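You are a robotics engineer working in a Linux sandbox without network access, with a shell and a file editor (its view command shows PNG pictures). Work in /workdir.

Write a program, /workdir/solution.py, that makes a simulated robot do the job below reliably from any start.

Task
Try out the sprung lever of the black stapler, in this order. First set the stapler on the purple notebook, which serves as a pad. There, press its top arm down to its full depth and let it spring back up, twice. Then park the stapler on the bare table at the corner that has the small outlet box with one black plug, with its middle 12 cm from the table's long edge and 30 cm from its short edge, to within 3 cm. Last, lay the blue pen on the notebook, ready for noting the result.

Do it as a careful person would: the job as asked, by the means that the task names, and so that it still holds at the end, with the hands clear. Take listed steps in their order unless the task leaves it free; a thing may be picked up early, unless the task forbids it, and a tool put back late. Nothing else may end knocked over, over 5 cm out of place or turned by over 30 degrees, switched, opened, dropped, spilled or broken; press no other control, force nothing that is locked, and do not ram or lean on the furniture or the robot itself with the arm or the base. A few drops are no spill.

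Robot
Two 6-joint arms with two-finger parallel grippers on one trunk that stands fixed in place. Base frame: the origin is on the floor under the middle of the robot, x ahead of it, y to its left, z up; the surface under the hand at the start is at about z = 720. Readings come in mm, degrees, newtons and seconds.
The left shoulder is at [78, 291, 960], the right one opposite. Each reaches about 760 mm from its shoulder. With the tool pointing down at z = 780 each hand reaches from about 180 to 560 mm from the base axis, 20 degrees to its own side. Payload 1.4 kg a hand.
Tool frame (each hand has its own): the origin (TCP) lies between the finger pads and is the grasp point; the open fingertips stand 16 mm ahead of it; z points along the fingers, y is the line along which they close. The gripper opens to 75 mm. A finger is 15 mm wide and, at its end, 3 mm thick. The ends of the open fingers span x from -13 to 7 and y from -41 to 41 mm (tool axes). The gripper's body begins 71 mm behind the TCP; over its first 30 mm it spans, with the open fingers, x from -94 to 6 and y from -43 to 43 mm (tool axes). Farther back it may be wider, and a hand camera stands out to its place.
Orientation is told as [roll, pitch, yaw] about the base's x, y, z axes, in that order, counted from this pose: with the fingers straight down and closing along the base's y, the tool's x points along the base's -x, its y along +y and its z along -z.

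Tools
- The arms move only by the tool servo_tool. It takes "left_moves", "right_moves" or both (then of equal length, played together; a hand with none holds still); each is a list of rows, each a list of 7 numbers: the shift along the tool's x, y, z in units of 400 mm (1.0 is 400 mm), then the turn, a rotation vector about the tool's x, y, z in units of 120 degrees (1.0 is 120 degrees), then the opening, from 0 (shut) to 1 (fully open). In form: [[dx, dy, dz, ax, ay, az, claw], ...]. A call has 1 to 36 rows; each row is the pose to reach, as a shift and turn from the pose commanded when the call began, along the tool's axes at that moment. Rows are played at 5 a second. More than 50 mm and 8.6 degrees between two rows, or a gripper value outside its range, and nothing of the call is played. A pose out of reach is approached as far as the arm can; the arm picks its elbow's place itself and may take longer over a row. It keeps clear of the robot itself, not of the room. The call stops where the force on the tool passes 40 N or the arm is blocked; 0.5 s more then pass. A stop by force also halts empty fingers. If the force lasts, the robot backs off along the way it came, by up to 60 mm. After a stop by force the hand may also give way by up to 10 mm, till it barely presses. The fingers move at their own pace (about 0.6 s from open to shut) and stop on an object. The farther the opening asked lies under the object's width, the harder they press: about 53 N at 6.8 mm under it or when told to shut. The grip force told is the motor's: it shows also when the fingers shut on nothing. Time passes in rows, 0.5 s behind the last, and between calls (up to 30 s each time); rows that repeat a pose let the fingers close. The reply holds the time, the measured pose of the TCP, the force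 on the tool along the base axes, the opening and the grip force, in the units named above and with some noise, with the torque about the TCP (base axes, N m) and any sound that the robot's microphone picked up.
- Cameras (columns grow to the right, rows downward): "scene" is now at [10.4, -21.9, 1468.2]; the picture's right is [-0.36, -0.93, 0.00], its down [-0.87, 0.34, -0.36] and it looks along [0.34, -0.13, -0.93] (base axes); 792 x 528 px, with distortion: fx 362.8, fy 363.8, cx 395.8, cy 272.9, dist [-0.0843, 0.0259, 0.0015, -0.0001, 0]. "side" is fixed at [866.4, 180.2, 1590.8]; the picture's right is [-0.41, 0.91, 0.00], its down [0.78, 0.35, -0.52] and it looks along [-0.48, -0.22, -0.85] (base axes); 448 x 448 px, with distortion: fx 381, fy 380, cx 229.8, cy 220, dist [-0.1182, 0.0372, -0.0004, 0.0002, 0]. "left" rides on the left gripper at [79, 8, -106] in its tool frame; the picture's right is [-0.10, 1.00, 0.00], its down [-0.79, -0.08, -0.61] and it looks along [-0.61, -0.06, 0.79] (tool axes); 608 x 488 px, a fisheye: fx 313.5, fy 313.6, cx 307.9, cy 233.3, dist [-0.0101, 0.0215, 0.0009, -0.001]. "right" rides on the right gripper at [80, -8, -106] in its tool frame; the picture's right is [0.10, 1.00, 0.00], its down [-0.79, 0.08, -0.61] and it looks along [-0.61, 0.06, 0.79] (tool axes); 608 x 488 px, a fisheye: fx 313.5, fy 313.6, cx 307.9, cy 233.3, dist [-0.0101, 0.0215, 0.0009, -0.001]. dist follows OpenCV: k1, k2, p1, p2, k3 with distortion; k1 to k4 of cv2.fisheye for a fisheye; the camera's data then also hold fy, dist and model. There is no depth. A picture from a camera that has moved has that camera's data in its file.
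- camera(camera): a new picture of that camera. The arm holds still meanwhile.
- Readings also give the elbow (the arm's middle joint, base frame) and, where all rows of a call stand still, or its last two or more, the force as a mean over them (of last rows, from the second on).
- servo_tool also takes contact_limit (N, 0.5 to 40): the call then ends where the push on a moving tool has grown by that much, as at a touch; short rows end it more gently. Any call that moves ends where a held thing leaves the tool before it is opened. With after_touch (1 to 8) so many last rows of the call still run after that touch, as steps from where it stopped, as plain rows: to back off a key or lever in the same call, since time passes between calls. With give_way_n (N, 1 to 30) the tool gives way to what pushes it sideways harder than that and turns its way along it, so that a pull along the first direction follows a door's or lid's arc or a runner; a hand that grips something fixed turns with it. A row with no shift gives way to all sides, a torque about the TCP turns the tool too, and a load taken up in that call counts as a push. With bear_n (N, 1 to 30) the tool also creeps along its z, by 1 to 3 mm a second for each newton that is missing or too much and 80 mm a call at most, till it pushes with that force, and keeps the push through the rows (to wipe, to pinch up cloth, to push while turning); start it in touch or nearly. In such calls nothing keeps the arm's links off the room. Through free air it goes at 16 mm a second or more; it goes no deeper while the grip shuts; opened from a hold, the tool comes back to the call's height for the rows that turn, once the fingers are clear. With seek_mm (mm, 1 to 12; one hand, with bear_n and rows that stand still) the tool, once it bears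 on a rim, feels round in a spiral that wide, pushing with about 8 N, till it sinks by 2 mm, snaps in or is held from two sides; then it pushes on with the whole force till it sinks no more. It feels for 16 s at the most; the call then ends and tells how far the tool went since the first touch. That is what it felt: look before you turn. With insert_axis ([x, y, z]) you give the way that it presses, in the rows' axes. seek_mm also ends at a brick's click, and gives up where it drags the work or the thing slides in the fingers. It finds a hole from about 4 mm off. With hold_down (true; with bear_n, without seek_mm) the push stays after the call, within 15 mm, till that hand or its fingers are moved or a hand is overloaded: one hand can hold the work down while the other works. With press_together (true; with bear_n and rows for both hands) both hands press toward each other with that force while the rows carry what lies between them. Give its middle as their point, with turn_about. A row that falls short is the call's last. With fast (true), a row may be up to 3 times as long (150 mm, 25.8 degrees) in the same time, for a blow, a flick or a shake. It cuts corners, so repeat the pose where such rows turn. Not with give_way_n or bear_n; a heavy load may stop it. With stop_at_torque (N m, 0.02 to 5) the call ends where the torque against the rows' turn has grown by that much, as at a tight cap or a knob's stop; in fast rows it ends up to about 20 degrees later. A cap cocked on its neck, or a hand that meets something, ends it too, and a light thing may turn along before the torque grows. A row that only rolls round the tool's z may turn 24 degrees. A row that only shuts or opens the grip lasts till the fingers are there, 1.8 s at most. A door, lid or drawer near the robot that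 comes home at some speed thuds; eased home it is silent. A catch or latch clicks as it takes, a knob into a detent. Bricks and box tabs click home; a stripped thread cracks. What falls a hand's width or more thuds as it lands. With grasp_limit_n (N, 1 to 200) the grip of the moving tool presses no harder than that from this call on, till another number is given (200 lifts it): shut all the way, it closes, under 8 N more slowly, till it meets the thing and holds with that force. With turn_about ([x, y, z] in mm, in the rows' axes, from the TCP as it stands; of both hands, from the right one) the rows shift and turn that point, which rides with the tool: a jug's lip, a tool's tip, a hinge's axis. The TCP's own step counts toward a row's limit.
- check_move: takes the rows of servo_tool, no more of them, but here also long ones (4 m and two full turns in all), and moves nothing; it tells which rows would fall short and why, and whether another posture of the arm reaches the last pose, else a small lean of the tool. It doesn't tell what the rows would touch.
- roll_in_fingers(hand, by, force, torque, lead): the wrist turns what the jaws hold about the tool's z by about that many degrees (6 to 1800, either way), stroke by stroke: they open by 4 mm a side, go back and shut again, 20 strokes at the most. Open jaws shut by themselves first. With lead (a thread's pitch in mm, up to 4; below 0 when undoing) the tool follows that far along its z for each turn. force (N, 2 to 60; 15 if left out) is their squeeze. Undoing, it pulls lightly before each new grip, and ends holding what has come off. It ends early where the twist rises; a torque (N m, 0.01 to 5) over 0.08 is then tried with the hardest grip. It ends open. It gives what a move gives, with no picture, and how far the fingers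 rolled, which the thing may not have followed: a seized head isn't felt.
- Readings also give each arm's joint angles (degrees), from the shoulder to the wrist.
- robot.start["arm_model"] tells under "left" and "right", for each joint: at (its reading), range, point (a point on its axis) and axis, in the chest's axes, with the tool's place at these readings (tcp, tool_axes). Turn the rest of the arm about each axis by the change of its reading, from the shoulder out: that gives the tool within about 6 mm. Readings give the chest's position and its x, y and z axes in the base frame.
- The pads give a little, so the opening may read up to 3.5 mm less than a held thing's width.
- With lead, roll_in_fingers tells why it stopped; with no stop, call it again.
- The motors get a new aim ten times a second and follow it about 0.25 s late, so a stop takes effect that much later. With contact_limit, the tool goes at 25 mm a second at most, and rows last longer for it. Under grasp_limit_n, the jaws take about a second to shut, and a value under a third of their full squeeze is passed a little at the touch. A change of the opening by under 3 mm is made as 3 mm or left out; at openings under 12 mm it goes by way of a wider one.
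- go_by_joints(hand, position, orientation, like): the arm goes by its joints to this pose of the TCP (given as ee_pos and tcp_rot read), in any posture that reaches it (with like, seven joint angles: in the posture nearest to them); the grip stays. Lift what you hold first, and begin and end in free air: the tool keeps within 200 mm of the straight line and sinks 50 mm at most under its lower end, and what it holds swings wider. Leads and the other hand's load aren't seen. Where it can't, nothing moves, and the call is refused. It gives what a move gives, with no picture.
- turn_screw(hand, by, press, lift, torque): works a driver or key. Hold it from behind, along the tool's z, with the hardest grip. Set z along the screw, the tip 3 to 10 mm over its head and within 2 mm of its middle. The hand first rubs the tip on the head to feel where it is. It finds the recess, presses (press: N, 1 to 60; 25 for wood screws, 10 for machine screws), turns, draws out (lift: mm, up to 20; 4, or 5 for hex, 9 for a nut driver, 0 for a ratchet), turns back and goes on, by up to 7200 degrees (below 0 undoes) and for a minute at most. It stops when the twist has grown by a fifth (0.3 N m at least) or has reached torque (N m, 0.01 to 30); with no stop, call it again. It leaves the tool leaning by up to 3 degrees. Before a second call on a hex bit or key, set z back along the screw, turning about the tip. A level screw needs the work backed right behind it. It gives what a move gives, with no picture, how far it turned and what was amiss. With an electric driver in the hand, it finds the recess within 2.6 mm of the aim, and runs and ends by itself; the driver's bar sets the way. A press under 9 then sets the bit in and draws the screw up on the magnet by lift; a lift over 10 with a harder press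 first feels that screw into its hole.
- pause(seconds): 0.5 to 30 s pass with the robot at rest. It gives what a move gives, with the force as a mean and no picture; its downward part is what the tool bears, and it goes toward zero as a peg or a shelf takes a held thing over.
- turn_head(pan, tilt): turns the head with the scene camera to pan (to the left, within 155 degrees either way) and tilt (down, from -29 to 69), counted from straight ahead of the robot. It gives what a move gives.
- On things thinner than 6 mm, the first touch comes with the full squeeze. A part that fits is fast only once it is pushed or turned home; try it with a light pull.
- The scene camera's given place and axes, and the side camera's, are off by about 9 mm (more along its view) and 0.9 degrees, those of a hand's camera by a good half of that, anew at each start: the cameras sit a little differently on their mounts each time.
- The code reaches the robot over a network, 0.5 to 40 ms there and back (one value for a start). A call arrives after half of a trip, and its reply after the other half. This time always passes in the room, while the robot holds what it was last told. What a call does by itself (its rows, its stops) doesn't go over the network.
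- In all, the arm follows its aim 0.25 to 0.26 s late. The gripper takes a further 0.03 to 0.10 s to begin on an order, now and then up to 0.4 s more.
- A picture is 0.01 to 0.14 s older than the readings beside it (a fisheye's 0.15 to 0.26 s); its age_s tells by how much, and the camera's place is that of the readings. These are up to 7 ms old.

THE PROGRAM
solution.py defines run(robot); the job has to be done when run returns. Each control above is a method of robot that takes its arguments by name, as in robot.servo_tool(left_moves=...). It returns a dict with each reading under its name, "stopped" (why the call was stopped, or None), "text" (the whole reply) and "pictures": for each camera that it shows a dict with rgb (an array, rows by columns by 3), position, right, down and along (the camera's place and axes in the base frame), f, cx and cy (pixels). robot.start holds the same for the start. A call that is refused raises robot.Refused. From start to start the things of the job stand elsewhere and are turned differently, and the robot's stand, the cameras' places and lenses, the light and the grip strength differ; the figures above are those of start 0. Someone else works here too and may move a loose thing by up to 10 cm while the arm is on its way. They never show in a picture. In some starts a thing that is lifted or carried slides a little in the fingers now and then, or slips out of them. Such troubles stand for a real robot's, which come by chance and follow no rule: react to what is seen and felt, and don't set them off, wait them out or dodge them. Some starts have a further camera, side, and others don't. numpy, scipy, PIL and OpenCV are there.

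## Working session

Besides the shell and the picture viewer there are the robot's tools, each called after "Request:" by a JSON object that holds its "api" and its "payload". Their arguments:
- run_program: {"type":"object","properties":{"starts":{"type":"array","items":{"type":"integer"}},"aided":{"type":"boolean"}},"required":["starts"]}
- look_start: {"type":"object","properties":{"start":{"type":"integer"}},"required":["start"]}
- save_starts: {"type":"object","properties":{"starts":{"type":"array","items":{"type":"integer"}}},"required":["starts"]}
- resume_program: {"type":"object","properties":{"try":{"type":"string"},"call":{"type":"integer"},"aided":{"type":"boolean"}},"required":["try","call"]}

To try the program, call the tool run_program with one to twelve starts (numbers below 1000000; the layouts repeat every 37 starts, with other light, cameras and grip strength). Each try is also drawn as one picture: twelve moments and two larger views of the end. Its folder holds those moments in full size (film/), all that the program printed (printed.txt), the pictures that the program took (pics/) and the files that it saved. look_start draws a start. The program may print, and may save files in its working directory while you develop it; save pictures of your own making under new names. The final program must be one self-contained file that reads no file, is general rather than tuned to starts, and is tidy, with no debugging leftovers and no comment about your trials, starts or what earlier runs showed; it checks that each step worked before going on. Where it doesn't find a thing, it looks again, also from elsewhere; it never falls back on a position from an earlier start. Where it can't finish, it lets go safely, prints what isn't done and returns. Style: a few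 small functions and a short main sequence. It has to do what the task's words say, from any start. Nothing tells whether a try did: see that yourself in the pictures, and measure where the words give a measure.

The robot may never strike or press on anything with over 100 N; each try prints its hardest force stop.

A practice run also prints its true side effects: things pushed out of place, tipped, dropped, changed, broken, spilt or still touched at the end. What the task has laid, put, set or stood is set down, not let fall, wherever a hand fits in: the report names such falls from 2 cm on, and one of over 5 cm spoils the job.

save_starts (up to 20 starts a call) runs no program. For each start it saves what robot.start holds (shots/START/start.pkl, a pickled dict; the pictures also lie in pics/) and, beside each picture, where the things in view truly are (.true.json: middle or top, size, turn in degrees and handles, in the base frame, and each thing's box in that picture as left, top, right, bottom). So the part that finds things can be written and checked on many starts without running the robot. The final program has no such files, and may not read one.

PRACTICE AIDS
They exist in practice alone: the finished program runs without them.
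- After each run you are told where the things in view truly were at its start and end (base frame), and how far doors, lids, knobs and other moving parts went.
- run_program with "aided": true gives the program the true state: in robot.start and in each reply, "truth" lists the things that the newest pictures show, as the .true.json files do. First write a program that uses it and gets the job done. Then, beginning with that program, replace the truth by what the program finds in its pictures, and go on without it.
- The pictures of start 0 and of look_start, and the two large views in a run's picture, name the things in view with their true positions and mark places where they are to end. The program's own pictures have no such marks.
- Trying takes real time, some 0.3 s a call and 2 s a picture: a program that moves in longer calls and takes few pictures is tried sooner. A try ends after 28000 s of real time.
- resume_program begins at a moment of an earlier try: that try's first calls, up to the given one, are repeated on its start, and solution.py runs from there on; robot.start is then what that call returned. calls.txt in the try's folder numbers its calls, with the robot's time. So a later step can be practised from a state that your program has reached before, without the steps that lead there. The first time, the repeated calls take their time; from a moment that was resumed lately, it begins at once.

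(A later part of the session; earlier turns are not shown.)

View /workdir/tmp/troubles032.png

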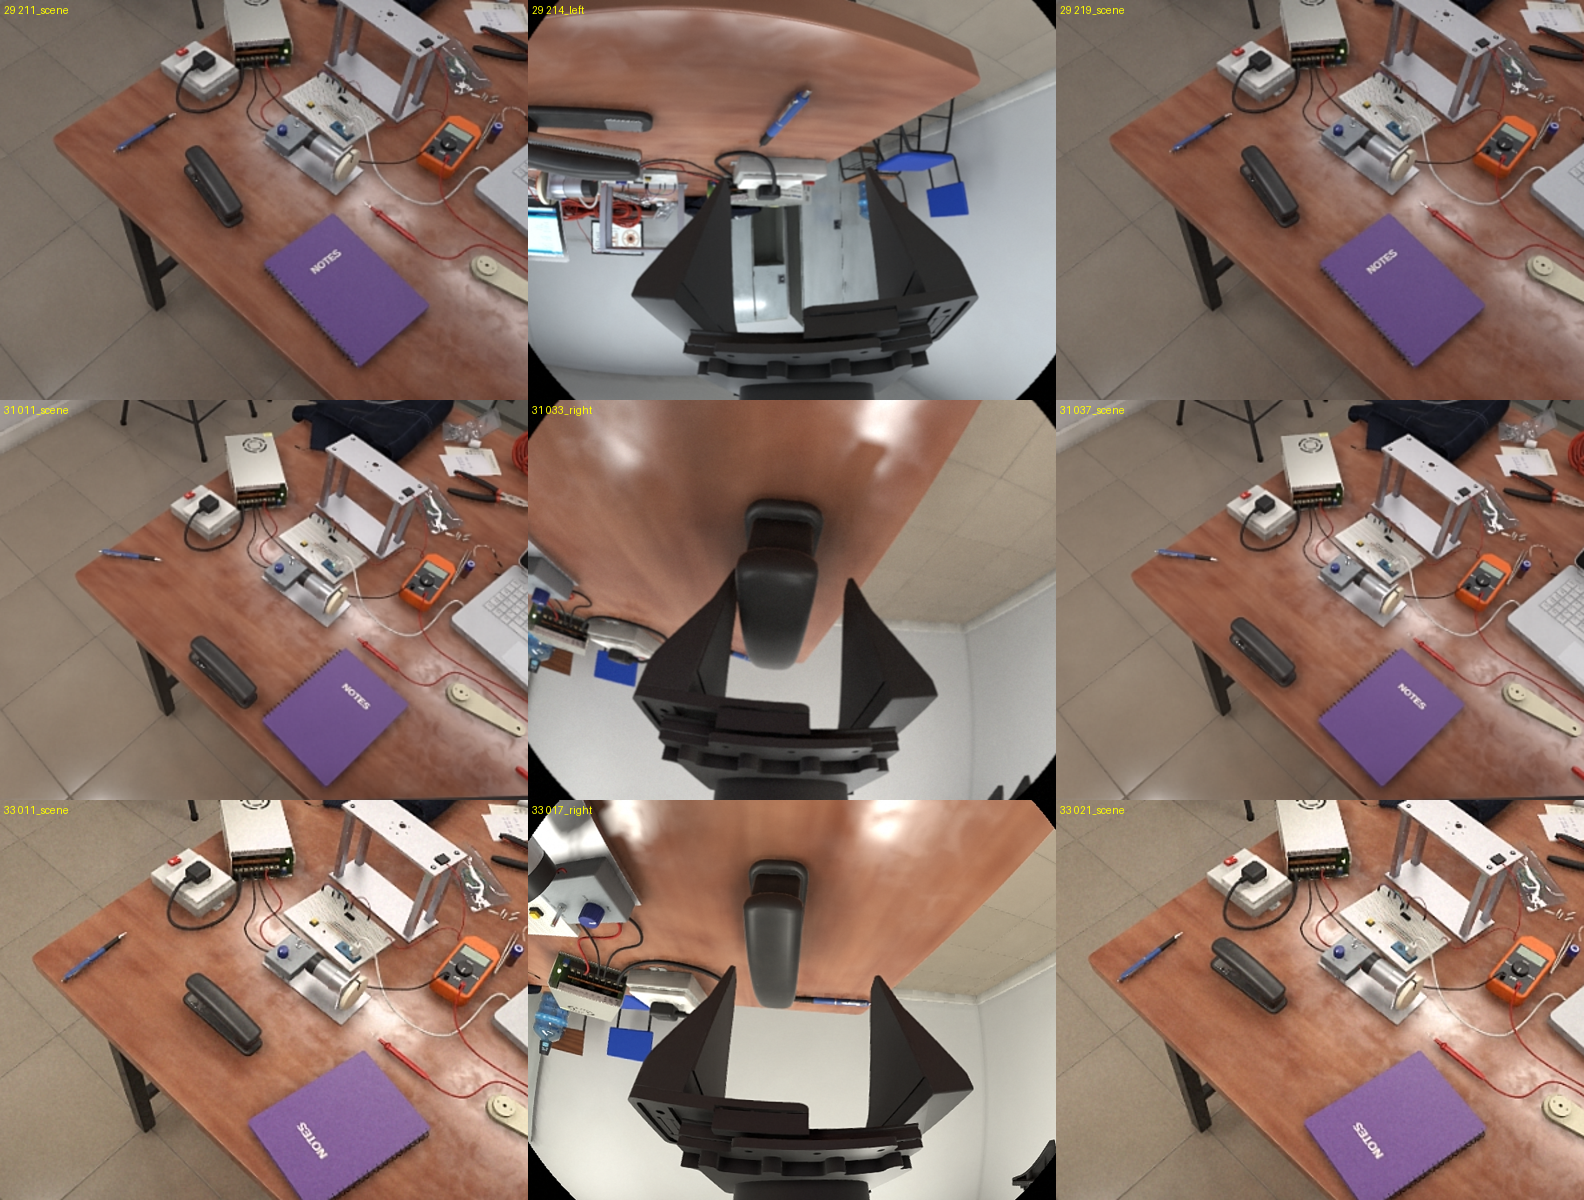

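Request:
{"api": "run_program", "payload": {"starts": [64,65,66,67,68,69,70,71,72,73,148,149]}}

```text
start 64: the program ran to its end; ended at 364 s after 266 calls; force stops 0; side effects: none; picture: runs/033_start64/film.png
truly, at the start (base frame, mm): stapler middle [489.0, 78.0, 736.0], turned -135.0 degrees; notebook middle [329.0, -142.0, 726.0], turned 120.0 degrees; stapler arm middle [488.0, 77.0, 761.0], turned to -0.0 degrees (shut 0.0, open 9.0); table front edge top [131.0, -357.0, 720.0], turned -135.0 degrees; pen middle [624.0, 235.0, 725.0], turned 176.0 degrees; printed wheel middle [545.0, -194.0, 760.0], turned to 0.0 degrees (shut 0.0, open 360.0); test probe middle [456.0, -257.0, 726.0], turned -135.0 degrees; motor test rig middle [595.0, -143.0, 751.0], turned -135.0 degrees; speed knob middle [630.0, -90.0, 752.0], turned to 0.0 degrees (shut 0.0, open 270.0); USB plug middle [637.0, -209.0, 752.0], turned -141.0 degrees; USB cable middle [554.0, -312.0, 735.0]; black meter lead middle [658.0, -176.0, 732.0]; long link middle [337.0, -436.0, 728.0], turned -127.0 degrees; red meter lead middle [406.0, -428.0, 726.0]; meter dial middle [597.0, -379.0, 755.0], turned to 0.0 degrees (shut 0.0, open 270.0)
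truly, at the end (base frame, mm): stapler middle [516.0, 32.0, 736.0], turned -132.0 degrees; notebook middle [329.0, -142.0, 726.0], turned 120.0 degrees; stapler arm middle [515.0, 31.0, 761.0], turned to -0.0 degrees (shut 0.0, open 9.0); table front edge top [131.0, -357.0, 720.0], turned -135.0 degrees; pen middle [312.0, -131.0, 739.0], turned 158.0 degrees; short link middle [211.0, -551.0, 728.0], turned -155.0 degrees; insulated screwdriver middle [185.0, -514.0, 726.0], turned 135.0 degrees; long link middle [337.0, -436.0, 728.0], turned -127.0 degrees; enter key middle [373.0, -678.0, 739.0], slid to -0.0 (shut 0.0, open 2.0); red meter lead middle [406.0, -428.0, 726.0]; space bar middle [465.0, -562.0, 739.0], slid to -0.0 (shut 0.0, open 2.0); laptop middle [458.0, -601.0, 729.0], turned -142.0 degrees; circuit board middle [92.0, -643.0, 726.0], turned -130.0 degrees; laptop lid middle [550.0, -720.0, 847.0], turned to 112.1 degrees (shut 0.0, open 130.0); cross screwdriver middle [142.0, -750.0, 735.0], turned -131.0 degrees; solder dispenser middle [219.0, -806.0, 729.0], turned 145.0 degrees
truly, parts that move: stapler arm turns from 0 (shut) to 9 (open) degrees: -0 at the start, -0 to 9 on the way, -0 at the end; printed wheel turns from 0 (shut) to 360 (open) degrees: 0 at the start, 0 to 0 on the way, 0 at the end; speed knob turns from 0 (shut) to 270 (open) degrees: 0 at the start, 0 to 0 on the way, 0 at the end; meter dial turns from 0 (shut) to 270 (open) degrees: 0 at the start, 0 to 0 on the way, 0 at the end; enter key slides from 0 (shut) to 2 (open) mm: -0 at the start, -0 to -0 on the way, -0 at the end; space bar slides from 0 (shut) to 2 (open) mm: -0 at the start, -0 to -0 on the way, -0 at the end; laptop lid turns from 0 (shut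) to 130 (open) degrees: 112.1 at the start, 112.1 to 112.1 on the way, 112.1 at the end; direction switch turns from -25 (shut) to 25 (open) degrees: -0 at the start, -0 to -0 on the way, -0 at the end
Trouble with the step 'lay pen on notebook': it slipped out of the fingers
Done.

start 65: the program ran to its end; ended at 735 s after 364 calls; force stops 0; side effects: none; picture: runs/033_start65/film.png
truly, at the start (base frame, mm): stapler middle [568.0, 21.0, 736.0], turned -135.0 degrees; notebook middle [281.0, -212.0, 726.0], turned 13.0 degrees; stapler arm middle [567.0, 20.0, 761.0], turned to -0.0 degrees (shut 0.0, open 9.0); table front edge top [131.0, -357.0, 720.0], turned -135.0 degrees; pen middle [666.0, 240.0, 725.0], turned -16.0 degrees; test probe middle [456.0, -257.0, 726.0], turned -135.0 degrees; printed wheel middle [545.0, -194.0, 760.0], turned to 0.0 degrees (shut 0.0, open 360.0); motor test rig middle [595.0, -143.0, 751.0], turned -135.0 degrees; speed knob middle [630.0, -90.0, 752.0], turned to 0.0 degrees (shut 0.0, open 270.0); USB cable middle [554.0, -312.0, 735.0]; USB plug middle [637.0, -209.0, 752.0], turned -141.0 degrees; long link middle [337.0, -436.0, 728.0], turned -127.0 degrees; black meter lead middle [657.0, -176.0, 732.0]; red meter lead middle [406.0, -428.0, 726.0]; meter dial middle [597.0, -379.0, 755.0], turned to 0.0 degrees (shut 0.0, open 270.0); power supply cord middle [744.0, 39.0, 735.0]
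truly, at the end (base frame, mm): stapler middle [393.0, -51.0, 739.0], turned -82.0 degrees; notebook middle [282.0, -212.0, 726.0], turned 13.0 degrees; stapler arm middle [418.0, -49.0, 738.0], turned to -0.0 degrees (shut 0.0, open 9.0); table front edge top [131.0, -357.0, 720.0], turned -135.0 degrees; pen middle [666.0, 240.0, 725.0], turned -16.0 degrees; short link middle [210.0, -551.0, 728.0], turned -155.0 degrees; insulated screwdriver middle [185.0, -514.0, 726.0], turned 135.0 degrees; long link middle [337.0, -436.0, 728.0], turned -127.0 degrees; red meter lead middle [406.0, -428.0, 726.0]; enter key middle [373.0, -678.0, 739.0], slid to -0.0 (shut 0.0, open 2.0); space bar middle [464.0, -562.0, 739.0], slid to -0.0 (shut 0.0, open 2.0); laptop middle [458.0, -601.0, 729.0], turned -142.0 degrees; circuit board middle [92.0, -643.0, 726.0], turned -130.0 degrees; laptop lid middle [550.0, -721.0, 847.0], turned to 112.1 degrees (shut 0.0, open 130.0); cross screwdriver middle [141.0, -750.0, 735.0], turned -131.0 degrees; solder dispenser middle [219.0, -806.0, 729.0], turned 145.0 degrees
truly, parts that move: stapler arm turns from 0 (shut) to 9 (open) degrees: -0 at the start, -0 to 9 on the way, -0 at the end; printed wheel turns from 0 (shut) to 360 (open) degrees: 0 at the start, 0 to 0 on the way, 0 at the end; speed knob turns from 0 (shut) to 270 (open) degrees: 0 at the start, 0 to 0 on the way, 0 at the end; meter dial turns from 0 (shut) to 270 (open) degrees: 0 at the start, 0 to 0 on the way, 0 at the end; space bar slides from 0 (shut) to 2 (open) mm: -0 at the start, -0 to -0 on the way, -0 at the end; enter key slides from 0 (shut) to 2 (open) mm: -0 at the start, -0 to -0 on the way, -0 at the end; laptop lid turns from 0 (shut)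 to 130 (open) degrees: 112.1 at the start, 112.1 to 112.1 on the way, 112.1 at the end; laptop power key slides from 0 (shut) to 2 (open) mm: -0 at the start, -0 to -0 on the way, -0 at the end
Trouble with the step 'park stapler': it slipped out of the fingers
Trouble with the step 'park stapler': the stapler has moved
Trouble with the step 'park stapler': the stapler has moved
Trouble with the step 'park stapler': the hand does not see the stapler where it was
Trouble with the step 'park stapler': the stapler has moved
Trouble with the step 'park stapler': the hand does not see the stapler where it was
Trouble with the step 'park stapler': the hand does not see the stapler where it was
Trouble with the step 'park stapler': the hand does not see the stapler where it was
Trouble with the step 'park stapler': the stapler does not stay in place
Trouble with the step 'park stapler': the hand does not see the stapler where it was
Trouble with the step 'park stapler': the hand does not see the stapler where it was
Trouble with the step 'park stapler': the stapler is not where it was expected
Trouble with the step 'park stapler': the stapler is not where it was expected
Trouble with the step 'park stapler': the hand does not see the stapler where it was
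Trouble with the step 'park stapler': the stapler has moved
Trouble with the step 'park stapler': the fingers came down on something
Trouble with the step 'park stapler': the fingers did not close on the stapler
Trouble with the step 'park stapler': the fingers did not close on the stapler
Trouble with the step 'park stapler': the stapler does not stay in place
Trouble with the step 'park stapler': the hand does not see the stapler where it was
Trouble with the step 'park stapler': the fingers did not close on the stapler
Trouble with the step 'park stapler': the hand does not see the stapler where it was
Not done: park stapler; lay pen on notebook

start 66: the program ran to its end; ended at 335 s after 249 calls; force stops 0; side effects: none; picture: runs/033_start66/film.png
truly, at the start (base frame, mm): stapler middle [670.0, 22.0, 736.0], turned -135.0 degrees; notebook middle [409.0, -170.0, 726.0], turned -52.0 degrees; stapler arm middle [669.0, 21.0, 761.0], turned to -0.0 degrees (shut 0.0, open 9.0); table front edge top [202.0, -357.0, 720.0], turned -135.0 degrees; pen middle [722.0, 155.0, 725.0], turned -48.0 degrees; test probe middle [526.0, -257.0, 726.0], turned -135.0 degrees; printed wheel middle [615.0, -194.0, 760.0], turned to 0.0 degrees (shut 0.0, open 360.0); long link middle [408.0, -436.0, 728.0], turned -127.0 degrees; red meter lead middle [477.0, -428.0, 726.0]
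truly, at the end (base frame, mm): stapler middle [590.0, 32.0, 736.0], turned -148.0 degrees; notebook middle [409.0, -169.0, 726.0], turned -52.0 degrees; stapler arm middle [589.0, 31.0, 761.0], turned to -0.0 degrees (shut 0.0, open 9.0); table front edge top [202.0, -357.0, 720.0], turned -135.0 degrees; pen middle [420.0, -153.0, 739.0], turned -94.0 degrees; short link middle [281.0, -551.0, 728.0], turned -155.0 degrees; insulated screwdriver middle [256.0, -513.0, 726.0], turned 135.0 degrees; long link middle [408.0, -436.0, 728.0], turned -127.0 degrees; circuit board middle [163.0, -643.0, 726.0], turned -130.0 degrees; enter key middle [444.0, -678.0, 739.0], slid to -0.0 (shut 0.0, open 2.0); red meter lead middle [477.0, -428.0, 726.0]; cross screwdriver middle [212.0, -749.0, 735.0], turned -131.0 degrees; space bar middle [535.0, -562.0, 739.0], slid to -0.0 (shut 0.0, open 2.0); laptop middle [529.0, -601.0, 729.0], turned -142.0 degrees; solder dispenser middle [290.0, -806.0, 729.0], turned 145.0 degrees; laptop lid middle [621.0, -720.0, 847.0], turned to 112.1 degrees (shut 0.0, open 130.0)
truly, parts that move: stapler arm turns from 0 (shut) to 9 (open) degrees: -0 at the start, -0 to 9 on the way, -0 at the end; printed wheel turns from 0 (shut) to 360 (open) degrees: 0 at the start, 0 to 0 on the way, 0 at the end; enter key slides from 0 (shut) to 2 (open) mm: -0 at the start, -0 to -0 on the way, -0 at the end; space bar slides from 0 (shut) to 2 (open) mm: -0 at the start, -0 to -0 on the way, -0 at the end; laptop lid turns from 0 (shut) to 130 (open) degrees: 112.1 at the start, 112.1 to 112.1 on the way, 112.1 at the end; speed knob turns from 0 (shut) to 270 (open) degrees: 0 at the start, 0 to 0 on the way, 0 at the end; test button slides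 from 0 (shut) to 2 (open) mm: -0 at the start, -0 to -0 on the way, -0 at the end; direction switch turns from -25 (shut) to 25 (open) degrees: -0 at the start, -0 to -0 on the way, -0 at the end
Done.

start 67: the program ran to its end; ended at 418 s after 306 calls; force stops 0; side effects: none; picture: runs/033_start67/film.png
truly, at the start (base frame, mm): stapler middle [412.0, 121.0, 736.0], turned -135.0 degrees; notebook middle [260.0, -130.0, 726.0], turned -155.0 degrees; stapler arm middle [411.0, 120.0, 761.0], turned to -0.0 degrees (shut 0.0, open 9.0); table front edge top [96.0, -322.0, 720.0], turned -135.0 degrees; pen middle [643.0, 198.0, 725.0], turned 6.0 degrees; test probe middle [420.0, -222.0, 726.0], turned -135.0 degrees; printed wheel middle [509.0, -158.0, 760.0], turned to 0.0 degrees (shut 0.0, open 360.0); motor test rig middle [560.0, -107.0, 751.0], turned -135.0 degrees; speed knob middle [595.0, -54.0, 752.0], turned to 0.0 degrees (shut 0.0, open 270.0); USB cable middle [519.0, -276.0, 735.0]; USB plug middle [601.0, -173.0, 752.0], turned -141.0 degrees; long link middle [302.0, -401.0, 728.0], turned -127.0 degrees; black meter lead middle [622.0, -141.0, 732.0]; red meter lead middle [371.0, -392.0, 726.0]; link wire middle [657.0, -154.0, 731.0], turned -141.0 degrees; link wire middle [656.0, -160.0, 731.0], turned -141.0 degrees
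truly, at the end (base frame, mm): stapler middle [481.0, 67.0, 736.0], turned 46.0 degrees; notebook middle [262.0, -130.0, 726.0], turned -155.0 degrees; stapler arm middle [481.0, 68.0, 761.0], turned to -0.0 degrees (shut 0.0, open 9.0); table front edge top [96.0, -322.0, 720.0], turned -135.0 degrees; pen middle [256.0, -138.0, 737.0], turned -72.0 degrees; short link middle [175.0, -516.0, 728.0], turned -155.0 degrees; enter key middle [338.0, -642.0, 739.0], slid to -0.0 (shut 0.0, open 2.0); space bar middle [429.0, -527.0, 739.0], slid to -0.0 (shut 0.0, open 2.0); long link middle [302.0, -401.0, 728.0], turned -127.0 degrees; insulated screwdriver middle [149.0, -478.0, 726.0], turned 135.0 degrees; laptop middle [423.0, -565.0, 729.0], turned -142.0 degrees; red meter lead middle [371.0, -392.0, 726.0]; laptop lid middle [515.0, -685.0, 847.0], turned to 112.1 degrees (shut 0.0, open 130.0); circuit board middle [57.0, -608.0, 726.0], turned -130.0 degrees; cross screwdriver middle [106.0, -714.0, 735.0], turned -131.0 degrees; solder dispenser middle [184.0, -770.0, 729.0], turned 145.0 degrees
truly, parts that move: stapler arm turns from 0 (shut) to 9 (open) degrees: -0 at the start, -0 to 9 on the way, -0 at the end; printed wheel turns from 0 (shut) to 360 (open) degrees: 0 at the start, 0 to 0 on the way, 0 at the end; speed knob turns from 0 (shut) to 270 (open) degrees: 0 at the start, 0 to 0 on the way, 0 at the end; enter key slides from 0 (shut) to 2 (open) mm: -0 at the start, -0 to -0 on the way, -0 at the end; space bar slides from 0 (shut) to 2 (open) mm: -0 at the start, -0 to -0 on the way, -0 at the end; laptop lid turns from 0 (shut) to 130 (open) degrees: 112.1 at the start, 112.1 to 112.1 on the way, 112.1 at the end; meter dial turns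 from 0 (shut) to 270 (open) degrees: 0 at the start, 0 to 0 on the way, 0 at the end; laptop power key slides from 0 (shut) to 2 (open) mm: -0 at the start, -0 to -0 on the way, -0 at the end
Trouble with the step 'lay pen on notebook': the pen has moved
Done.

start 68: the program ran to its end; ended at 339 s after 239 calls; force stops 0; side effects: none; picture: runs/033_start68/film.png
truly, at the start (base frame, mm): stapler middle [408.0, 22.0, 736.0], turned -135.0 degrees; notebook middle [338.0, -171.0, 726.0], turned -139.0 degrees; stapler arm middle [407.0, 21.0, 761.0], turned to -0.0 degrees (shut 0.0, open 9.0); table front edge top [131.0, -357.0, 720.0], turned -135.0 degrees; pen middle [687.0, 216.0, 725.0], turned -101.0 degrees; test probe middle [456.0, -257.0, 726.0], turned -135.0 degrees; printed wheel middle [545.0, -194.0, 760.0], turned to 0.0 degrees (shut 0.0, open 360.0); motor test rig middle [595.0, -143.0, 751.0], turned -135.0 degrees; speed knob middle [630.0, -90.0, 752.0], turned to 0.0 degrees (shut 0.0, open 270.0); USB cable middle [554.0, -312.0, 735.0]; USB plug middle [637.0, -209.0, 752.0], turned -141.0 degrees; long link middle [337.0, -436.0, 728.0], turned -127.0 degrees; black meter lead middle [657.0, -176.0, 732.0]; red meter lead middle [406.0, -428.0, 726.0]; meter dial middle [597.0, -379.0, 755.0], turned to 0.0 degrees (shut 0.0, open 270.0); power supply cord middle [744.0, 39.0, 735.0]
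truly, at the end (base frame, mm): stapler middle [512.0, 36.0, 736.0], turned 156.0 degrees; notebook middle [338.0, -171.0, 726.0], turned -139.0 degrees; stapler arm middle [510.0, 37.0, 761.0], turned to -0.0 degrees (shut 0.0, open 9.0); table front edge top [131.0, -357.0, 720.0], turned -135.0 degrees; pen middle [342.0, -155.0, 739.0], turned -85.0 degrees; short link middle [210.0, -551.0, 728.0], turned -155.0 degrees; insulated screwdriver middle [185.0, -514.0, 726.0], turned 135.0 degrees; long link middle [337.0, -436.0, 728.0], turned -127.0 degrees; enter key middle [373.0, -678.0, 739.0], slid to -0.0 (shut 0.0, open 2.0); red meter lead middle [406.0, -428.0, 726.0]; space bar middle [464.0, -562.0, 739.0], slid to -0.0 (shut 0.0, open 2.0); laptop middle [458.0, -601.0, 729.0], turned -142.0 degrees; circuit board middle [92.0, -643.0, 726.0], turned -130.0 degrees; laptop lid middle [550.0, -721.0, 847.0], turned to 112.1 degrees (shut 0.0, open 130.0); cross screwdriver middle [141.0, -750.0, 735.0], turned -131.0 degrees; solder dispenser middle [219.0, -806.0, 729.0], turned 145.0 degrees
truly, parts that move: stapler arm turns from 0 (shut) to 9 (open) degrees: -0 at the start, -0 to 9 on the way, -0 at the end; printed wheel turns from 0 (shut) to 360 (open) degrees: 0 at the start, 0 to 0 on the way, 0 at the end; speed knob turns from 0 (shut) to 270 (open) degrees: 0 at the start, 0 to 0 on the way, 0 at the end; meter dial turns from 0 (shut) to 270 (open) degrees: 0 at the start, 0 to 0 on the way, 0 at the end; enter key slides from 0 (shut) to 2 (open) mm: -0 at the start, -0 to -0 on the way, -0 at the end; space bar slides from 0 (shut) to 2 (open) mm: -0 at the start, -0 to -0 on the way, -0 at the end; laptop lid turns from 0 (shut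) to 130 (open) degrees: 112.1 at the start, 112.1 to 112.1 on the way, 112.1 at the end; direction switch turns from -25 (shut) to 25 (open) degrees: -0 at the start, -0 to -0 on the way, -0 at the end
Trouble with the step 'lay pen on notebook': the pen is not where it was expected
Done.

start 69: the program ran to its end; ended at 345 s after 250 calls; force stops 0; side effects: none; picture: runs/033_start69/film.png
truly, at the start (base frame, mm): stapler middle [437.0, 75.0, 736.0], turned -135.0 degrees; notebook middle [323.0, -143.0, 726.0], turned 45.0 degrees; stapler arm middle [436.0, 74.0, 761.0], turned to -0.0 degrees (shut 0.0, open 9.0); table front edge top [131.0, -357.0, 720.0], turned -135.0 degrees; pen middle [604.0, 178.0, 725.0], turned 85.0 degrees; test probe middle [456.0, -257.0, 726.0], turned -135.0 degrees; printed wheel middle [545.0, -194.0, 760.0], turned to 0.0 degrees (shut 0.0, open 360.0); speed knob middle [630.0, -90.0, 752.0], turned to 0.0 degrees (shut 0.0, open 270.0); motor test rig middle [595.0, -143.0, 751.0], turned -135.0 degrees
truly, at the end (base frame, mm): stapler middle [514.0, 39.0, 736.0], turned -74.0 degrees; notebook middle [324.0, -143.0, 726.0], turned 45.0 degrees; stapler arm middle [515.0, 38.0, 761.0], turned to -0.0 degrees (shut 0.0, open 9.0); table front edge top [131.0, -357.0, 720.0], turned -135.0 degrees; pen middle [331.0, -124.0, 738.0], turned 93.0 degrees; short link middle [211.0, -551.0, 728.0], turned -155.0 degrees; insulated screwdriver middle [185.0, -514.0, 726.0], turned 135.0 degrees; long link middle [337.0, -436.0, 728.0], turned -127.0 degrees; enter key middle [373.0, -678.0, 739.0], slid to -0.0 (shut 0.0, open 2.0); red meter lead middle [406.0, -428.0, 726.0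]; space bar middle [465.0, -562.0, 739.0], slid to -0.0 (shut 0.0, open 2.0); laptop middle [458.0, -601.0, 729.0], turned -142.0 degrees; circuit board middle [92.0, -643.0, 726.0], turned -130.0 degrees; laptop lid middle [550.0, -720.0, 847.0], turned to 112.1 degrees (shut 0.0, open 130.0); cross screwdriver middle [142.0, -750.0, 735.0], turned -131.0 degrees; solder dispenser middle [219.0, -806.0, 729.0], turned 145.0 degrees
truly, parts that move: stapler arm turns from 0 (shut) to 9 (open) degrees: -0 at the start, -0 to 9 on the way, -0 at the end; printed wheel turns from 0 (shut) to 360 (open) degrees: 0 at the start, 0 to 0 on the way, 0 at the end; speed knob turns from 0 (shut) to 270 (open) degrees: 0 at the start, 0 to 0 on the way, 0 at the end; enter key slides from 0 (shut) to 2 (open) mm: -0 at the start, -0 to -0 on the way, -0 at the end; space bar slides from 0 (shut) to 2 (open) mm: -0 at the start, -0 to -0 on the way, -0 at the end; laptop lid turns from 0 (shut) to 130 (open) degrees: 112.1 at the start, 112.1 to 112.1 on the way, 112.1 at the end; meter dial turns from 0 (shut) to 270 (open) degrees: 0 at the start, 0 to 0 on the way, 0 at the end; laptop power key slides from 0 (shut) to 2 (open) mm: -0 at the start, -0 to -0 on the way, -0 at the end
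Trouble with the step 'set stapler on notebook': the hand does not see the stapler where it was
Done.

start 70: the program ran to its end; ended at 327 s after 240 calls; force stops 0; side effects: none; picture: runs/033_start70/film.png
truly, at the start (base frame, mm): stapler middle [516.0, 9.0, 736.0], turned -135.0 degrees; notebook middle [339.0, -158.0, 726.0], turned 33.0 degrees; stapler arm middle [515.0, 8.0, 761.0], turned to -0.0 degrees (shut 0.0, open 9.0); table front edge top [131.0, -357.0, 720.0], turned -135.0 degrees; pen middle [641.0, 219.0, 725.0], turned -43.0 degrees; test probe middle [456.0, -257.0, 726.0], turned -135.0 degrees; printed wheel middle [545.0, -194.0, 760.0], turned to 0.0 degrees (shut 0.0, open 360.0); motor test rig middle [595.0, -143.0, 751.0], turned -135.0 degrees; speed knob middle [630.0, -90.0, 752.0], turned to 0.0 degrees (shut 0.0, open 270.0)
truly, at the end (base frame, mm): stapler middle [503.0, 35.0, 736.0], turned -131.0 degrees; notebook middle [340.0, -158.0, 726.0], turned 33.0 degrees; stapler arm middle [502.0, 34.0, 761.0], turned to -0.0 degrees (shut 0.0, open 9.0); table front edge top [131.0, -357.0, 720.0], turned -135.0 degrees; pen middle [338.0, -152.0, 738.0], turned -50.0 degrees; short link middle [211.0, -551.0, 728.0], turned -155.0 degrees; insulated screwdriver middle [185.0, -514.0, 726.0], turned 135.0 degrees; long link middle [337.0, -436.0, 728.0], turned -127.0 degrees; enter key middle [373.0, -678.0, 739.0], slid to -0.0 (shut 0.0, open 2.0); red meter lead middle [406.0, -428.0, 726.0]; space bar middle [465.0, -562.0, 739.0], slid to -0.0 (shut 0.0, open 2.0); laptop middle [458.0, -601.0, 729.0], turned -142.0 degrees; circuit board middle [92.0, -643.0, 726.0], turned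 -130.0 degrees; laptop lid middle [550.0, -720.0, 847.0], turned to 112.1 degrees (shut 0.0, open 130.0); cross screwdriver middle [142.0, -750.0, 735.0], turned -131.0 degrees; solder dispenser middle [219.0, -806.0, 729.0], turned 145.0 degrees
truly, parts that move: stapler arm turns from 0 (shut) to 9 (open) degrees: -0 at the start, -0 to 9 on the way, -0 at the end; printed wheel turns from 0 (shut) to 360 (open) degrees: 0 at the start, 0 to 0 on the way, 0 at the end; speed knob turns from 0 (shut) to 270 (open) degrees: 0 at the start, 0 to 0 on the way, 0 at the end; enter key slides from 0 (shut) to 2 (open) mm: -0 at the start, -0 to -0 on the way, -0 at the end; space bar slides from 0 (shut) to 2 (open) mm: -0 at the start, -0 to -0 on the way, -0 at the end; laptop lid turns from 0 (shut) to 130 (open) degrees: 112.1 at the start, 112.1 to 112.1 on the way, 112.1 at the end; laptop power key slides from 0 (shut) to 2 (open) mm: -0 at the start, -0 to -0 on the way, -0 at the end; meter dial turns from 0 (shut) to 270 (open) degrees: 0 at the start, 0 to 0 on the way, 0 at the end
Done.

start 71: the program ran to its end; ended at 326 s after 241 calls; force stops 0; side effects: none; picture: runs/033_start71/film.png
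truly, at the start (base frame, mm): stapler middle [524.0, 11.0, 736.0], turned -135.0 degrees; notebook middle [279.0, -152.0, 726.0], turned 120.0 degrees; stapler arm middle [523.0, 10.0, 761.0], turned to -0.0 degrees (shut 0.0, open 9.0); pen middle [546.0, 206.0, 725.0], turned -153.0 degrees; printed wheel middle [474.0, -194.0, 760.0], turned to 0.0 degrees (shut 0.0, open 360.0); test probe middle [385.0, -257.0, 726.0], turned -135.0 degrees; motor test rig middle [525.0, -143.0, 751.0], turned -135.0 degrees; speed knob middle [559.0, -90.0, 752.0], turned to 0.0 degrees (shut 0.0, open 270.0); USB plug middle [566.0, -209.0, 752.0], turned -141.0 degrees; USB cable middle [484.0, -312.0, 735.0]; black meter lead middle [587.0, -176.0, 732.0]; wire connector middle [637.0, -325.0, 881.0], turned -147.0 degrees; red meter lead middle [336.0, -428.0, 726.0]; long link middle [267.0, -436.0, 728.0], turned -127.0 degrees; meter dial middle [527.0, -379.0, 755.0], turned to 0.0 degrees (shut 0.0, open 270.0); breadboard middle [636.0, -191.0, 730.0], turned -141.0 degrees
truly, at the end (base frame, mm): stapler middle [444.0, 37.0, 736.0], turned -106.0 degrees; notebook middle [282.0, -154.0, 726.0], turned 120.0 degrees; stapler arm middle [444.0, 36.0, 761.0], turned to -0.0 degrees (shut 0.0, open 9.0); table front edge top [60.0, -357.0, 720.0], turned -135.0 degrees; pen middle [283.0, -137.0, 737.0], turned 72.0 degrees; space bar middle [394.0, -562.0, 739.0], slid to -0.0 (shut 0.0, open 2.0); long link middle [267.0, -436.0, 728.0], turned -127.0 degrees; laptop middle [387.0, -601.0, 729.0], turned -142.0 degrees; red meter lead middle [336.0, -428.0, 726.0]; enter key middle [303.0, -678.0, 739.0], slid to -0.0 (shut 0.0, open 2.0); laptop lid middle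 [479.0, -721.0, 847.0], turned to 112.1 degrees (shut 0.0, open 130.0); short link middle [140.0, -551.0, 728.0], turned -155.0 degrees; insulated screwdriver middle [114.0, -514.0, 726.0], turned 135.0 degrees; vial cap middle [565.0, -477.0, 757.0], turned -135.0 degrees; meter dial middle [527.0, -379.0, 755.0], turned to 0.0 degrees (shut 0.0, open 270.0); flux vial middle [565.0, -477.0, 739.0], turned -135.0 degrees
truly, parts that move: stapler arm turns from 0 (shut) to 9 (open) degrees: -0 at the start, -0 to 9 on the way, -0 at the end; printed wheel turns from 0 (shut) to 360 (open) degrees: 0 at the start, 0 to 0 on the way, 0 at the end; speed knob turns from 0 (shut) to 270 (open) degrees: 0 at the start, 0 to 0 on the way, 0 at the end; meter dial turns from 0 (shut) to 270 (open) degrees: 0 at the start, 0 to 0 on the way, 0 at the end; space bar slides from 0 (shut) to 2 (open) mm: -0 at the start, -0 to -0 on the way, -0 at the end; enter key slides from 0 (shut) to 2 (open) mm: -0 at the start, -0 to -0 on the way, -0 at the end; laptop lid turns from 0 (shut) to 130 (open) degrees: 112.1 at the start, 112.1 to 112.1 on the way, 112.1 at the end; laptop power key slides from 0 (shut) to 2 (open) mm: -0 at the start, -0 to -0 on the way, -0 at the end
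Done.

start 72: the program ran to its end; ended at 364 s after 269 calls; force stops 0; side effects: none; picture: runs/033_start72/film.png
truly, at the start (base frame, mm): stapler middle [486.0, 98.0, 736.0], turned -135.0 degrees; notebook middle [317.0, -144.0, 726.0], turned -49.0 degrees; stapler arm middle [485.0, 97.0, 761.0], turned to -0.0 degrees (shut 0.0, open 9.0); table front edge top [131.0, -286.0, 720.0], turned -135.0 degrees; pen middle [630.0, 299.0, 725.0], turned 41.0 degrees; test probe middle [456.0, -186.0, 726.0], turned -135.0 degrees; printed wheel middle [545.0, -123.0, 760.0], turned to 0.0 degrees (shut 0.0, open 360.0); long link middle [337.0, -366.0, 728.0], turned -127.0 degrees; motor test rig middle [595.0, -72.0, 751.0], turned -135.0 degrees; USB cable middle [554.0, -241.0, 735.0]; speed knob middle [630.0, -19.0, 752.0], turned to 0.0 degrees (shut 0.0, open 270.0); red meter lead middle [406.0, -357.0, 726.0]
truly, at the end (base frame, mm): stapler middle [513.0, 110.0, 736.0], turned 90.0 degrees; notebook middle [317.0, -144.0, 726.0], turned -49.0 degrees; stapler arm middle [513.0, 111.0, 761.0], turned to -0.0 degrees (shut 0.0, open 9.0); table front edge top [131.0, -286.0, 720.0], turned -135.0 degrees; pen middle [337.0, -133.0, 739.0], turned -100.0 degrees; enter key middle [373.0, -607.0, 739.0], slid to -0.0 (shut 0.0, open 2.0); short link middle [211.0, -481.0, 728.0], turned -155.0 degrees; insulated screwdriver middle [185.0, -443.0, 726.0], turned 135.0 degrees; space bar middle [465.0, -492.0, 739.0], slid to -0.0 (shut 0.0, open 2.0); laptop middle [458.0, -530.0, 729.0], turned -142.0 degrees; laptop lid middle [550.0, -650.0, 847.0], turned to 112.1 degrees (shut 0.0, open 130.0); cross screwdriver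 middle [142.0, -679.0, 735.0], turned -131.0 degrees; circuit board middle [92.0, -573.0, 726.0], turned -130.0 degrees; long link middle [337.0, -366.0, 728.0], turned -127.0 degrees; solder dispenser middle [219.0, -735.0, 729.0], turned 145.0 degrees; red meter lead middle [406.0, -357.0, 726.0]
truly, parts that move: stapler arm turns from 0 (shut) to 9 (open) degrees: -0 at the start, -0 to 9 on the way, -0 at the end; printed wheel turns from 0 (shut) to 360 (open) degrees: 0 at the start, 0 to 0 on the way, 0 at the end; speed knob turns from 0 (shut) to 270 (open) degrees: 0 at the start, 0 to 0 on the way, 0 at the end; enter key slides from 0 (shut) to 2 (open) mm: -0 at the start, -0 to -0 on the way, -0 at the end; space bar slides from 0 (shut) to 2 (open) mm: -0 at the start, -0 to -0 on the way, -0 at the end; laptop lid turns from 0 (shut) to 130 (open) degrees: 112.1 at the start, 112.1 to 112.1 on the way, 112.1 at the end; laptop power key slides from 0 (shut) to 2 (open) mm: -0 at the start, -0 to -0 on the way, -0 at the end; test button slides from 0 (shut) to 2 (open) mm: -0 at the start, -0 to -0 on the way, -0 at the end
Trouble with the step 'lay pen on notebook': the pen has moved
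Done.

start 73: the program ran to its end; ended at 322 s after 239 calls; force stops 0; side effects: none; picture: runs/033_start73/film.png
truly, at the start (base frame, mm): stapler middle [396.0, 84.0, 736.0], turned -135.0 degrees; notebook middle [281.0, -127.0, 726.0], turned -55.0 degrees; stapler arm middle [395.0, 83.0, 761.0], turned to -0.0 degrees (shut 0.0, open 9.0); table front edge top [131.0, -286.0, 720.0], turned -135.0 degrees; pen middle [585.0, 206.0, 725.0], turned 126.0 degrees; test probe middle [456.0, -186.0, 726.0], turned -135.0 degrees; printed wheel middle [545.0, -123.0, 760.0], turned to 0.0 degrees (shut 0.0, open 360.0); motor test rig middle [595.0, -72.0, 751.0], turned -135.0 degrees; USB cable middle [554.0, -241.0, 735.0]; speed knob middle [630.0, -19.0, 752.0], turned to 0.0 degrees (shut 0.0, open 270.0); long link middle [337.0, -366.0, 728.0], turned -127.0 degrees; USB plug middle [637.0, -138.0, 752.0], turned -141.0 degrees; red meter lead middle [406.0, -357.0, 726.0]; black meter lead middle [658.0, -106.0, 732.0]; meter dial middle [597.0, -308.0, 755.0], turned to 0.0 degrees (shut 0.0, open 270.0); link wire middle [692.0, -111.0, 731.0], turned -141.0 degrees
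truly, at the end (base frame, mm): stapler middle [505.0, 113.0, 736.0], turned -60.0 degrees; notebook middle [282.0, -127.0, 726.0], turned -55.0 degrees; stapler arm middle [505.0, 112.0, 761.0], turned to -0.0 degrees (shut 0.0, open 9.0); table front edge top [131.0, -286.0, 720.0], turned -135.0 degrees; pen middle [294.0, -115.0, 739.0], turned 71.0 degrees; enter key middle [373.0, -607.0, 739.0], slid to -0.0 (shut 0.0, open 2.0); short link middle [211.0, -481.0, 728.0], turned -155.0 degrees; insulated screwdriver middle [185.0, -443.0, 726.0], turned 135.0 degrees; space bar middle [465.0, -492.0, 739.0], slid to -0.0 (shut 0.0, open 2.0); laptop middle [458.0, -530.0, 729.0], turned -142.0 degrees; long link middle [337.0, -366.0, 728.0], turned -127.0 degrees; laptop lid middle [550.0, -650.0, 847.0], turned to 112.1 degrees (shut 0.0, open 130.0); cross screwdriver middle [142.0, -679.0, 735.0], turned -131.0 degrees; circuit board middle [92.0, -573.0, 726.0], turned -130.0 degrees; red meter lead middle [406.0, -357.0, 726.0]; solder dispenser middle [219.0, -735.0, 729.0], turned 145.0 degrees
truly, parts that move: stapler arm turns from 0 (shut) to 9 (open) degrees: -0 at the start, -0 to 9 on the way, -0 at the end; printed wheel turns from 0 (shut) to 360 (open) degrees: 0 at the start, 0 to 0 on the way, 0 at the end; speed knob turns from 0 (shut) to 270 (open) degrees: 0 at the start, 0 to 0 on the way, 0 at the end; meter dial turns from 0 (shut) to 270 (open) degrees: 0 at the start, 0 to 0 on the way, 0 at the end; enter key slides from 0 (shut) to 2 (open) mm: -0 at the start, -0 to -0 on the way, -0 at the end; space bar slides from 0 (shut) to 2 (open) mm: -0 at the start, -0 to -0 on the way, -0 at the end; laptop lid turns from 0 (shut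) to 130 (open) degrees: 112.1 at the start, 112.1 to 112.1 on the way, 112.1 at the end; laptop power key slides from 0 (shut) to 2 (open) mm: -0 at the start, -0 to -0 on the way, -0 at the end
Done.

start 148: the program ran to its end; ended at 350 s after 272 calls; force stops 0; side effects: none; picture: runs/033_start148/film.png
truly, at the start (base frame, mm): stapler middle [637.0, -5.0, 736.0], turned -135.0 degrees; notebook middle [322.0, -165.0, 726.0], turned 124.0 degrees; stapler arm middle [636.0, -6.0, 761.0], turned to -0.0 degrees (shut 0.0, open 9.0); table front edge top [202.0, -357.0, 720.0], turned -135.0 degrees; pen middle [708.0, 161.0, 725.0], turned 175.0 degrees; test probe middle [526.0, -257.0, 726.0], turned -135.0 degrees; printed wheel middle [615.0, -194.0, 760.0], turned to 0.0 degrees (shut 0.0, open 360.0); long link middle [408.0, -436.0, 728.0], turned -127.0 degrees; red meter lead middle [477.0, -428.0, 726.0]; USB cable middle [625.0, -312.0, 735.0]; motor test rig middle [666.0, -143.0, 751.0], turned -135.0 degrees; speed knob middle [701.0, -90.0, 752.0], turned to 0.0 degrees (shut 0.0, open 270.0); USB plug middle [707.0, -209.0, 752.0], turned -141.0 degrees; insulated screwdriver middle [255.0, -514.0, 726.0], turned 135.0 degrees; black meter lead middle [728.0, -176.0, 732.0]; meter dial middle [668.0, -379.0, 755.0], turned to 0.0 degrees (shut 0.0, open 270.0)
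truly, at the end (base frame, mm): stapler middle [583.0, 38.0, 736.0], turned -37.0 degrees; notebook middle [323.0, -165.0, 726.0], turned 124.0 degrees; stapler arm middle [584.0, 37.0, 761.0], turned to -0.0 degrees (shut 0.0, open 9.0); table front edge top [202.0, -357.0, 720.0], turned -135.0 degrees; pen middle [335.0, -146.0, 738.0], turned 71.0 degrees; short link middle [281.0, -551.0, 728.0], turned -155.0 degrees; insulated screwdriver middle [255.0, -514.0, 726.0], turned 135.0 degrees; long link middle [408.0, -436.0, 728.0], turned -127.0 degrees; circuit board middle [163.0, -643.0, 726.0], turned -130.0 degrees; enter key middle [444.0, -678.0, 739.0], slid to -0.0 (shut 0.0, open 2.0); red meter lead middle [477.0, -428.0, 726.0]; cross screwdriver middle [212.0, -750.0, 735.0], turned -131.0 degrees; space bar middle [535.0, -562.0, 739.0], slid to -0.0 (shut 0.0, open 2.0); laptop middle [529.0, -601.0, 729.0], turned -142.0 degrees; solder dispenser middle [290.0, -806.0, 729.0], turned 145.0 degrees; laptop lid middle [621.0, -721.0, 847.0], turned to 112.1 degrees (shut 0.0, open 130.0)
truly, parts that move: stapler arm turns from 0 (shut) to 9 (open) degrees: -0 at the start, -0 to 9 on the way, -0 at the end; printed wheel turns from 0 (shut) to 360 (open) degrees: 0 at the start, 0 to 0 on the way, 0 at the end; speed knob turns from 0 (shut) to 270 (open) degrees: 0 at the start, 0 to 0 on the way, 0 at the end; meter dial turns from 0 (shut) to 270 (open) degrees: 0 at the start, 0 to 0 on the way, 0 at the end; enter key slides from 0 (shut) to 2 (open) mm: -0 at the start, -0 to -0 on the way, -0 at the end; space bar slides from 0 (shut) to 2 (open) mm: -0 at the start, -0 to -0 on the way, -0 at the end; laptop lid turns from 0 (shut)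 to 130 (open) degrees: 112.1 at the start, 112.1 to 112.1 on the way, 112.1 at the end; direction switch turns from -25 (shut) to 25 (open) degrees: -0 at the start, -0 to -0 on the way, -0 at the end
Done.

start 149: the program ran to its end; ended at 347 s after 256 calls; force stops 0; side effects: none; picture: runs/033_start149/film.png
truly, at the start (base frame, mm): stapler middle [473.0, 22.0, 736.0], turned -135.0 degrees; notebook middle [289.0, -191.0, 726.0], turned 135.0 degrees; stapler arm middle [472.0, 21.0, 761.0], turned to -0.0 degrees (shut 0.0, open 9.0); table front edge top [166.0, -392.0, 720.0], turned -135.0 degrees; pen middle [686.0, 204.0, 725.0], turned 24.0 degrees; test probe middle [491.0, -293.0, 726.0], turned -135.0 degrees; printed wheel middle [580.0, -229.0, 760.0], turned to 0.0 degrees (shut 0.0, open 360.0); speed knob middle [665.0, -125.0, 752.0], turned to 0.0 degrees (shut 0.0, open 270.0)
truly, at the end (base frame, mm): stapler middle [538.0, 5.0, 736.0], turned -46.0 degrees; notebook middle [294.0, -195.0, 726.0], turned 134.0 degrees; stapler arm middle [539.0, 4.0, 761.0], turned to -0.0 degrees (shut 0.0, open 9.0); table front edge top [166.0, -392.0, 720.0], turned -135.0 degrees; pen middle [299.0, -168.0, 738.0], turned -109.0 degrees; insulated screwdriver middle [220.0, -549.0, 726.0], turned 135.0 degrees; short link middle [246.0, -587.0, 728.0], turned -155.0 degrees; long link middle [373.0, -472.0, 728.0], turned -127.0 degrees; red meter lead middle [442.0, -463.0, 726.0]; enter key middle [409.0, -713.0, 739.0], slid to -0.0 (shut 0.0, open 2.0); space bar middle [500.0, -598.0, 739.0], slid to -0.0 (shut 0.0, open 2.0); circuit board middle [127.0, -679.0, 726.0], turned -130.0 degrees; laptop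 middle [493.0, -636.0, 729.0], turned -142.0 degrees; cross screwdriver middle [177.0, -785.0, 735.0], turned -131.0 degrees; laptop lid middle [585.0, -756.0, 847.0], turned to 112.1 degrees (shut 0.0, open 130.0); solder dispenser middle [255.0, -841.0, 729.0], turned 145.0 degrees
truly, parts that move: stapler arm turns from 0 (shut) to 9 (open) degrees: -0 at the start, -0 to 9 on the way, -0 at the end; printed wheel turns from 0 (shut) to 360 (open) degrees: 0 at the start, 0 to 0 on the way, 0 at the end; speed knob turns from 0 (shut) to 270 (open) degrees: 0 at the start, 0 to 0 on the way, 0 at the end; enter key slides from 0 (shut) to 2 (open) mm: -0 at the start, -0 to -0 on the way, -0 at the end; space bar slides from 0 (shut) to 2 (open) mm: -0 at the start, -0 to -0 on the way, -0 at the end; laptop lid turns from 0 (shut) to 130 (open) degrees: 112.1 at the start, 112.1 to 112.1 on the way, 112.1 at the end; direction switch turns from -25 (shut) to 25 (open) degrees: -0 at the start, -0 to -0 on the way, -0 at the end; test button slides from 0 (shut) to 2 (open) mm: -0 at the start, -0 to -0 on the way, -0 at the end
Trouble with the step 'set stapler on notebook': the stapler is not where it was expected
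Done.
```

```bash
cd /workdir/runs/033_start65; ls pics | grep png | sed 's/.png//' | tr '\n' ' '; echo; grep -n camera calls.txt | sed -n 22,50p | tr '\n' ';'; ls film
```

```text
000_left 000_right 000_scene 000_side 005_scene 007_scene 009_scene 010_scene 011_scene 015_right 017_right 029_right 032_right 037_right 039_right 041_right 043_right 046_right 048_right 050_right 052_right 055_right 057_right 059_right 061_right 064_right 066_right 068_right 086_scene 090_right 092_right 115_right 139_right 143_scene 147_left 150_left 164_left 167_left 170_left 172_left 175_left 180_scene 184_right 188_right 192_scene 196_right 198_right 201_scene 205_left 208_scene 211_right 214_right 217_scene 220_left 224_scene 227_right 231_scene 235_left 239_scene 242_right 245_right 247_right 249_right 252_right 255_scene 258_left 262_scene 265_left 268_scene 271_right 274_scene 277_right 280_scene 283_left 286_scene 289_right 291_right 294_scene 297_left 300_left 312_scene 315_right 317_right 328_right 334_scene 337_left 339_left 341_left 352_left 358_scene 361_right 363_right 365_right 367_right 369_right 372_scene 375_left 378_scene 381_right 383_right 393_right 399_scene 402_left 
55:55 65.6 s camera;57:57 67.0 s camera;59:59 68.8 s camera;73:73 89.6 s camera;76:76 100.3 s camera;78:78 102.4 s camera;97:97 125.7 s camera;118:118 150.6 s camera;121:121 157.7 s camera;124:124 172.2 s camera;127:127 175.5 s camera;140:140 189.5 s camera;142:142 191.6 s camera;145:145 195.4 s camera;147:147 197.1 s camera;150:150 200.4 s camera;154:154 209.2 s camera;157:157 222.0 s camera;161:161 226.7 s camera;164:164 233.9 s camera;167:167 247.2 s camera;169:169 249.5 s camera;172:172 256.3 s camera;175:175 270.1 s camera;178:178 278.0 s camera;181:181 291.1 s camera;183:183 293.4 s camera;186:186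 300.1 s camera;189:189 313.9 s camera;00_0s.png
01_29s.png
02_77s.png
03_124s.png
04_192s.png
05_270s.png
06_367s.png
07_415s.png
08_496s.png
09_581s.png
10_655s.png
11_735s.png
```

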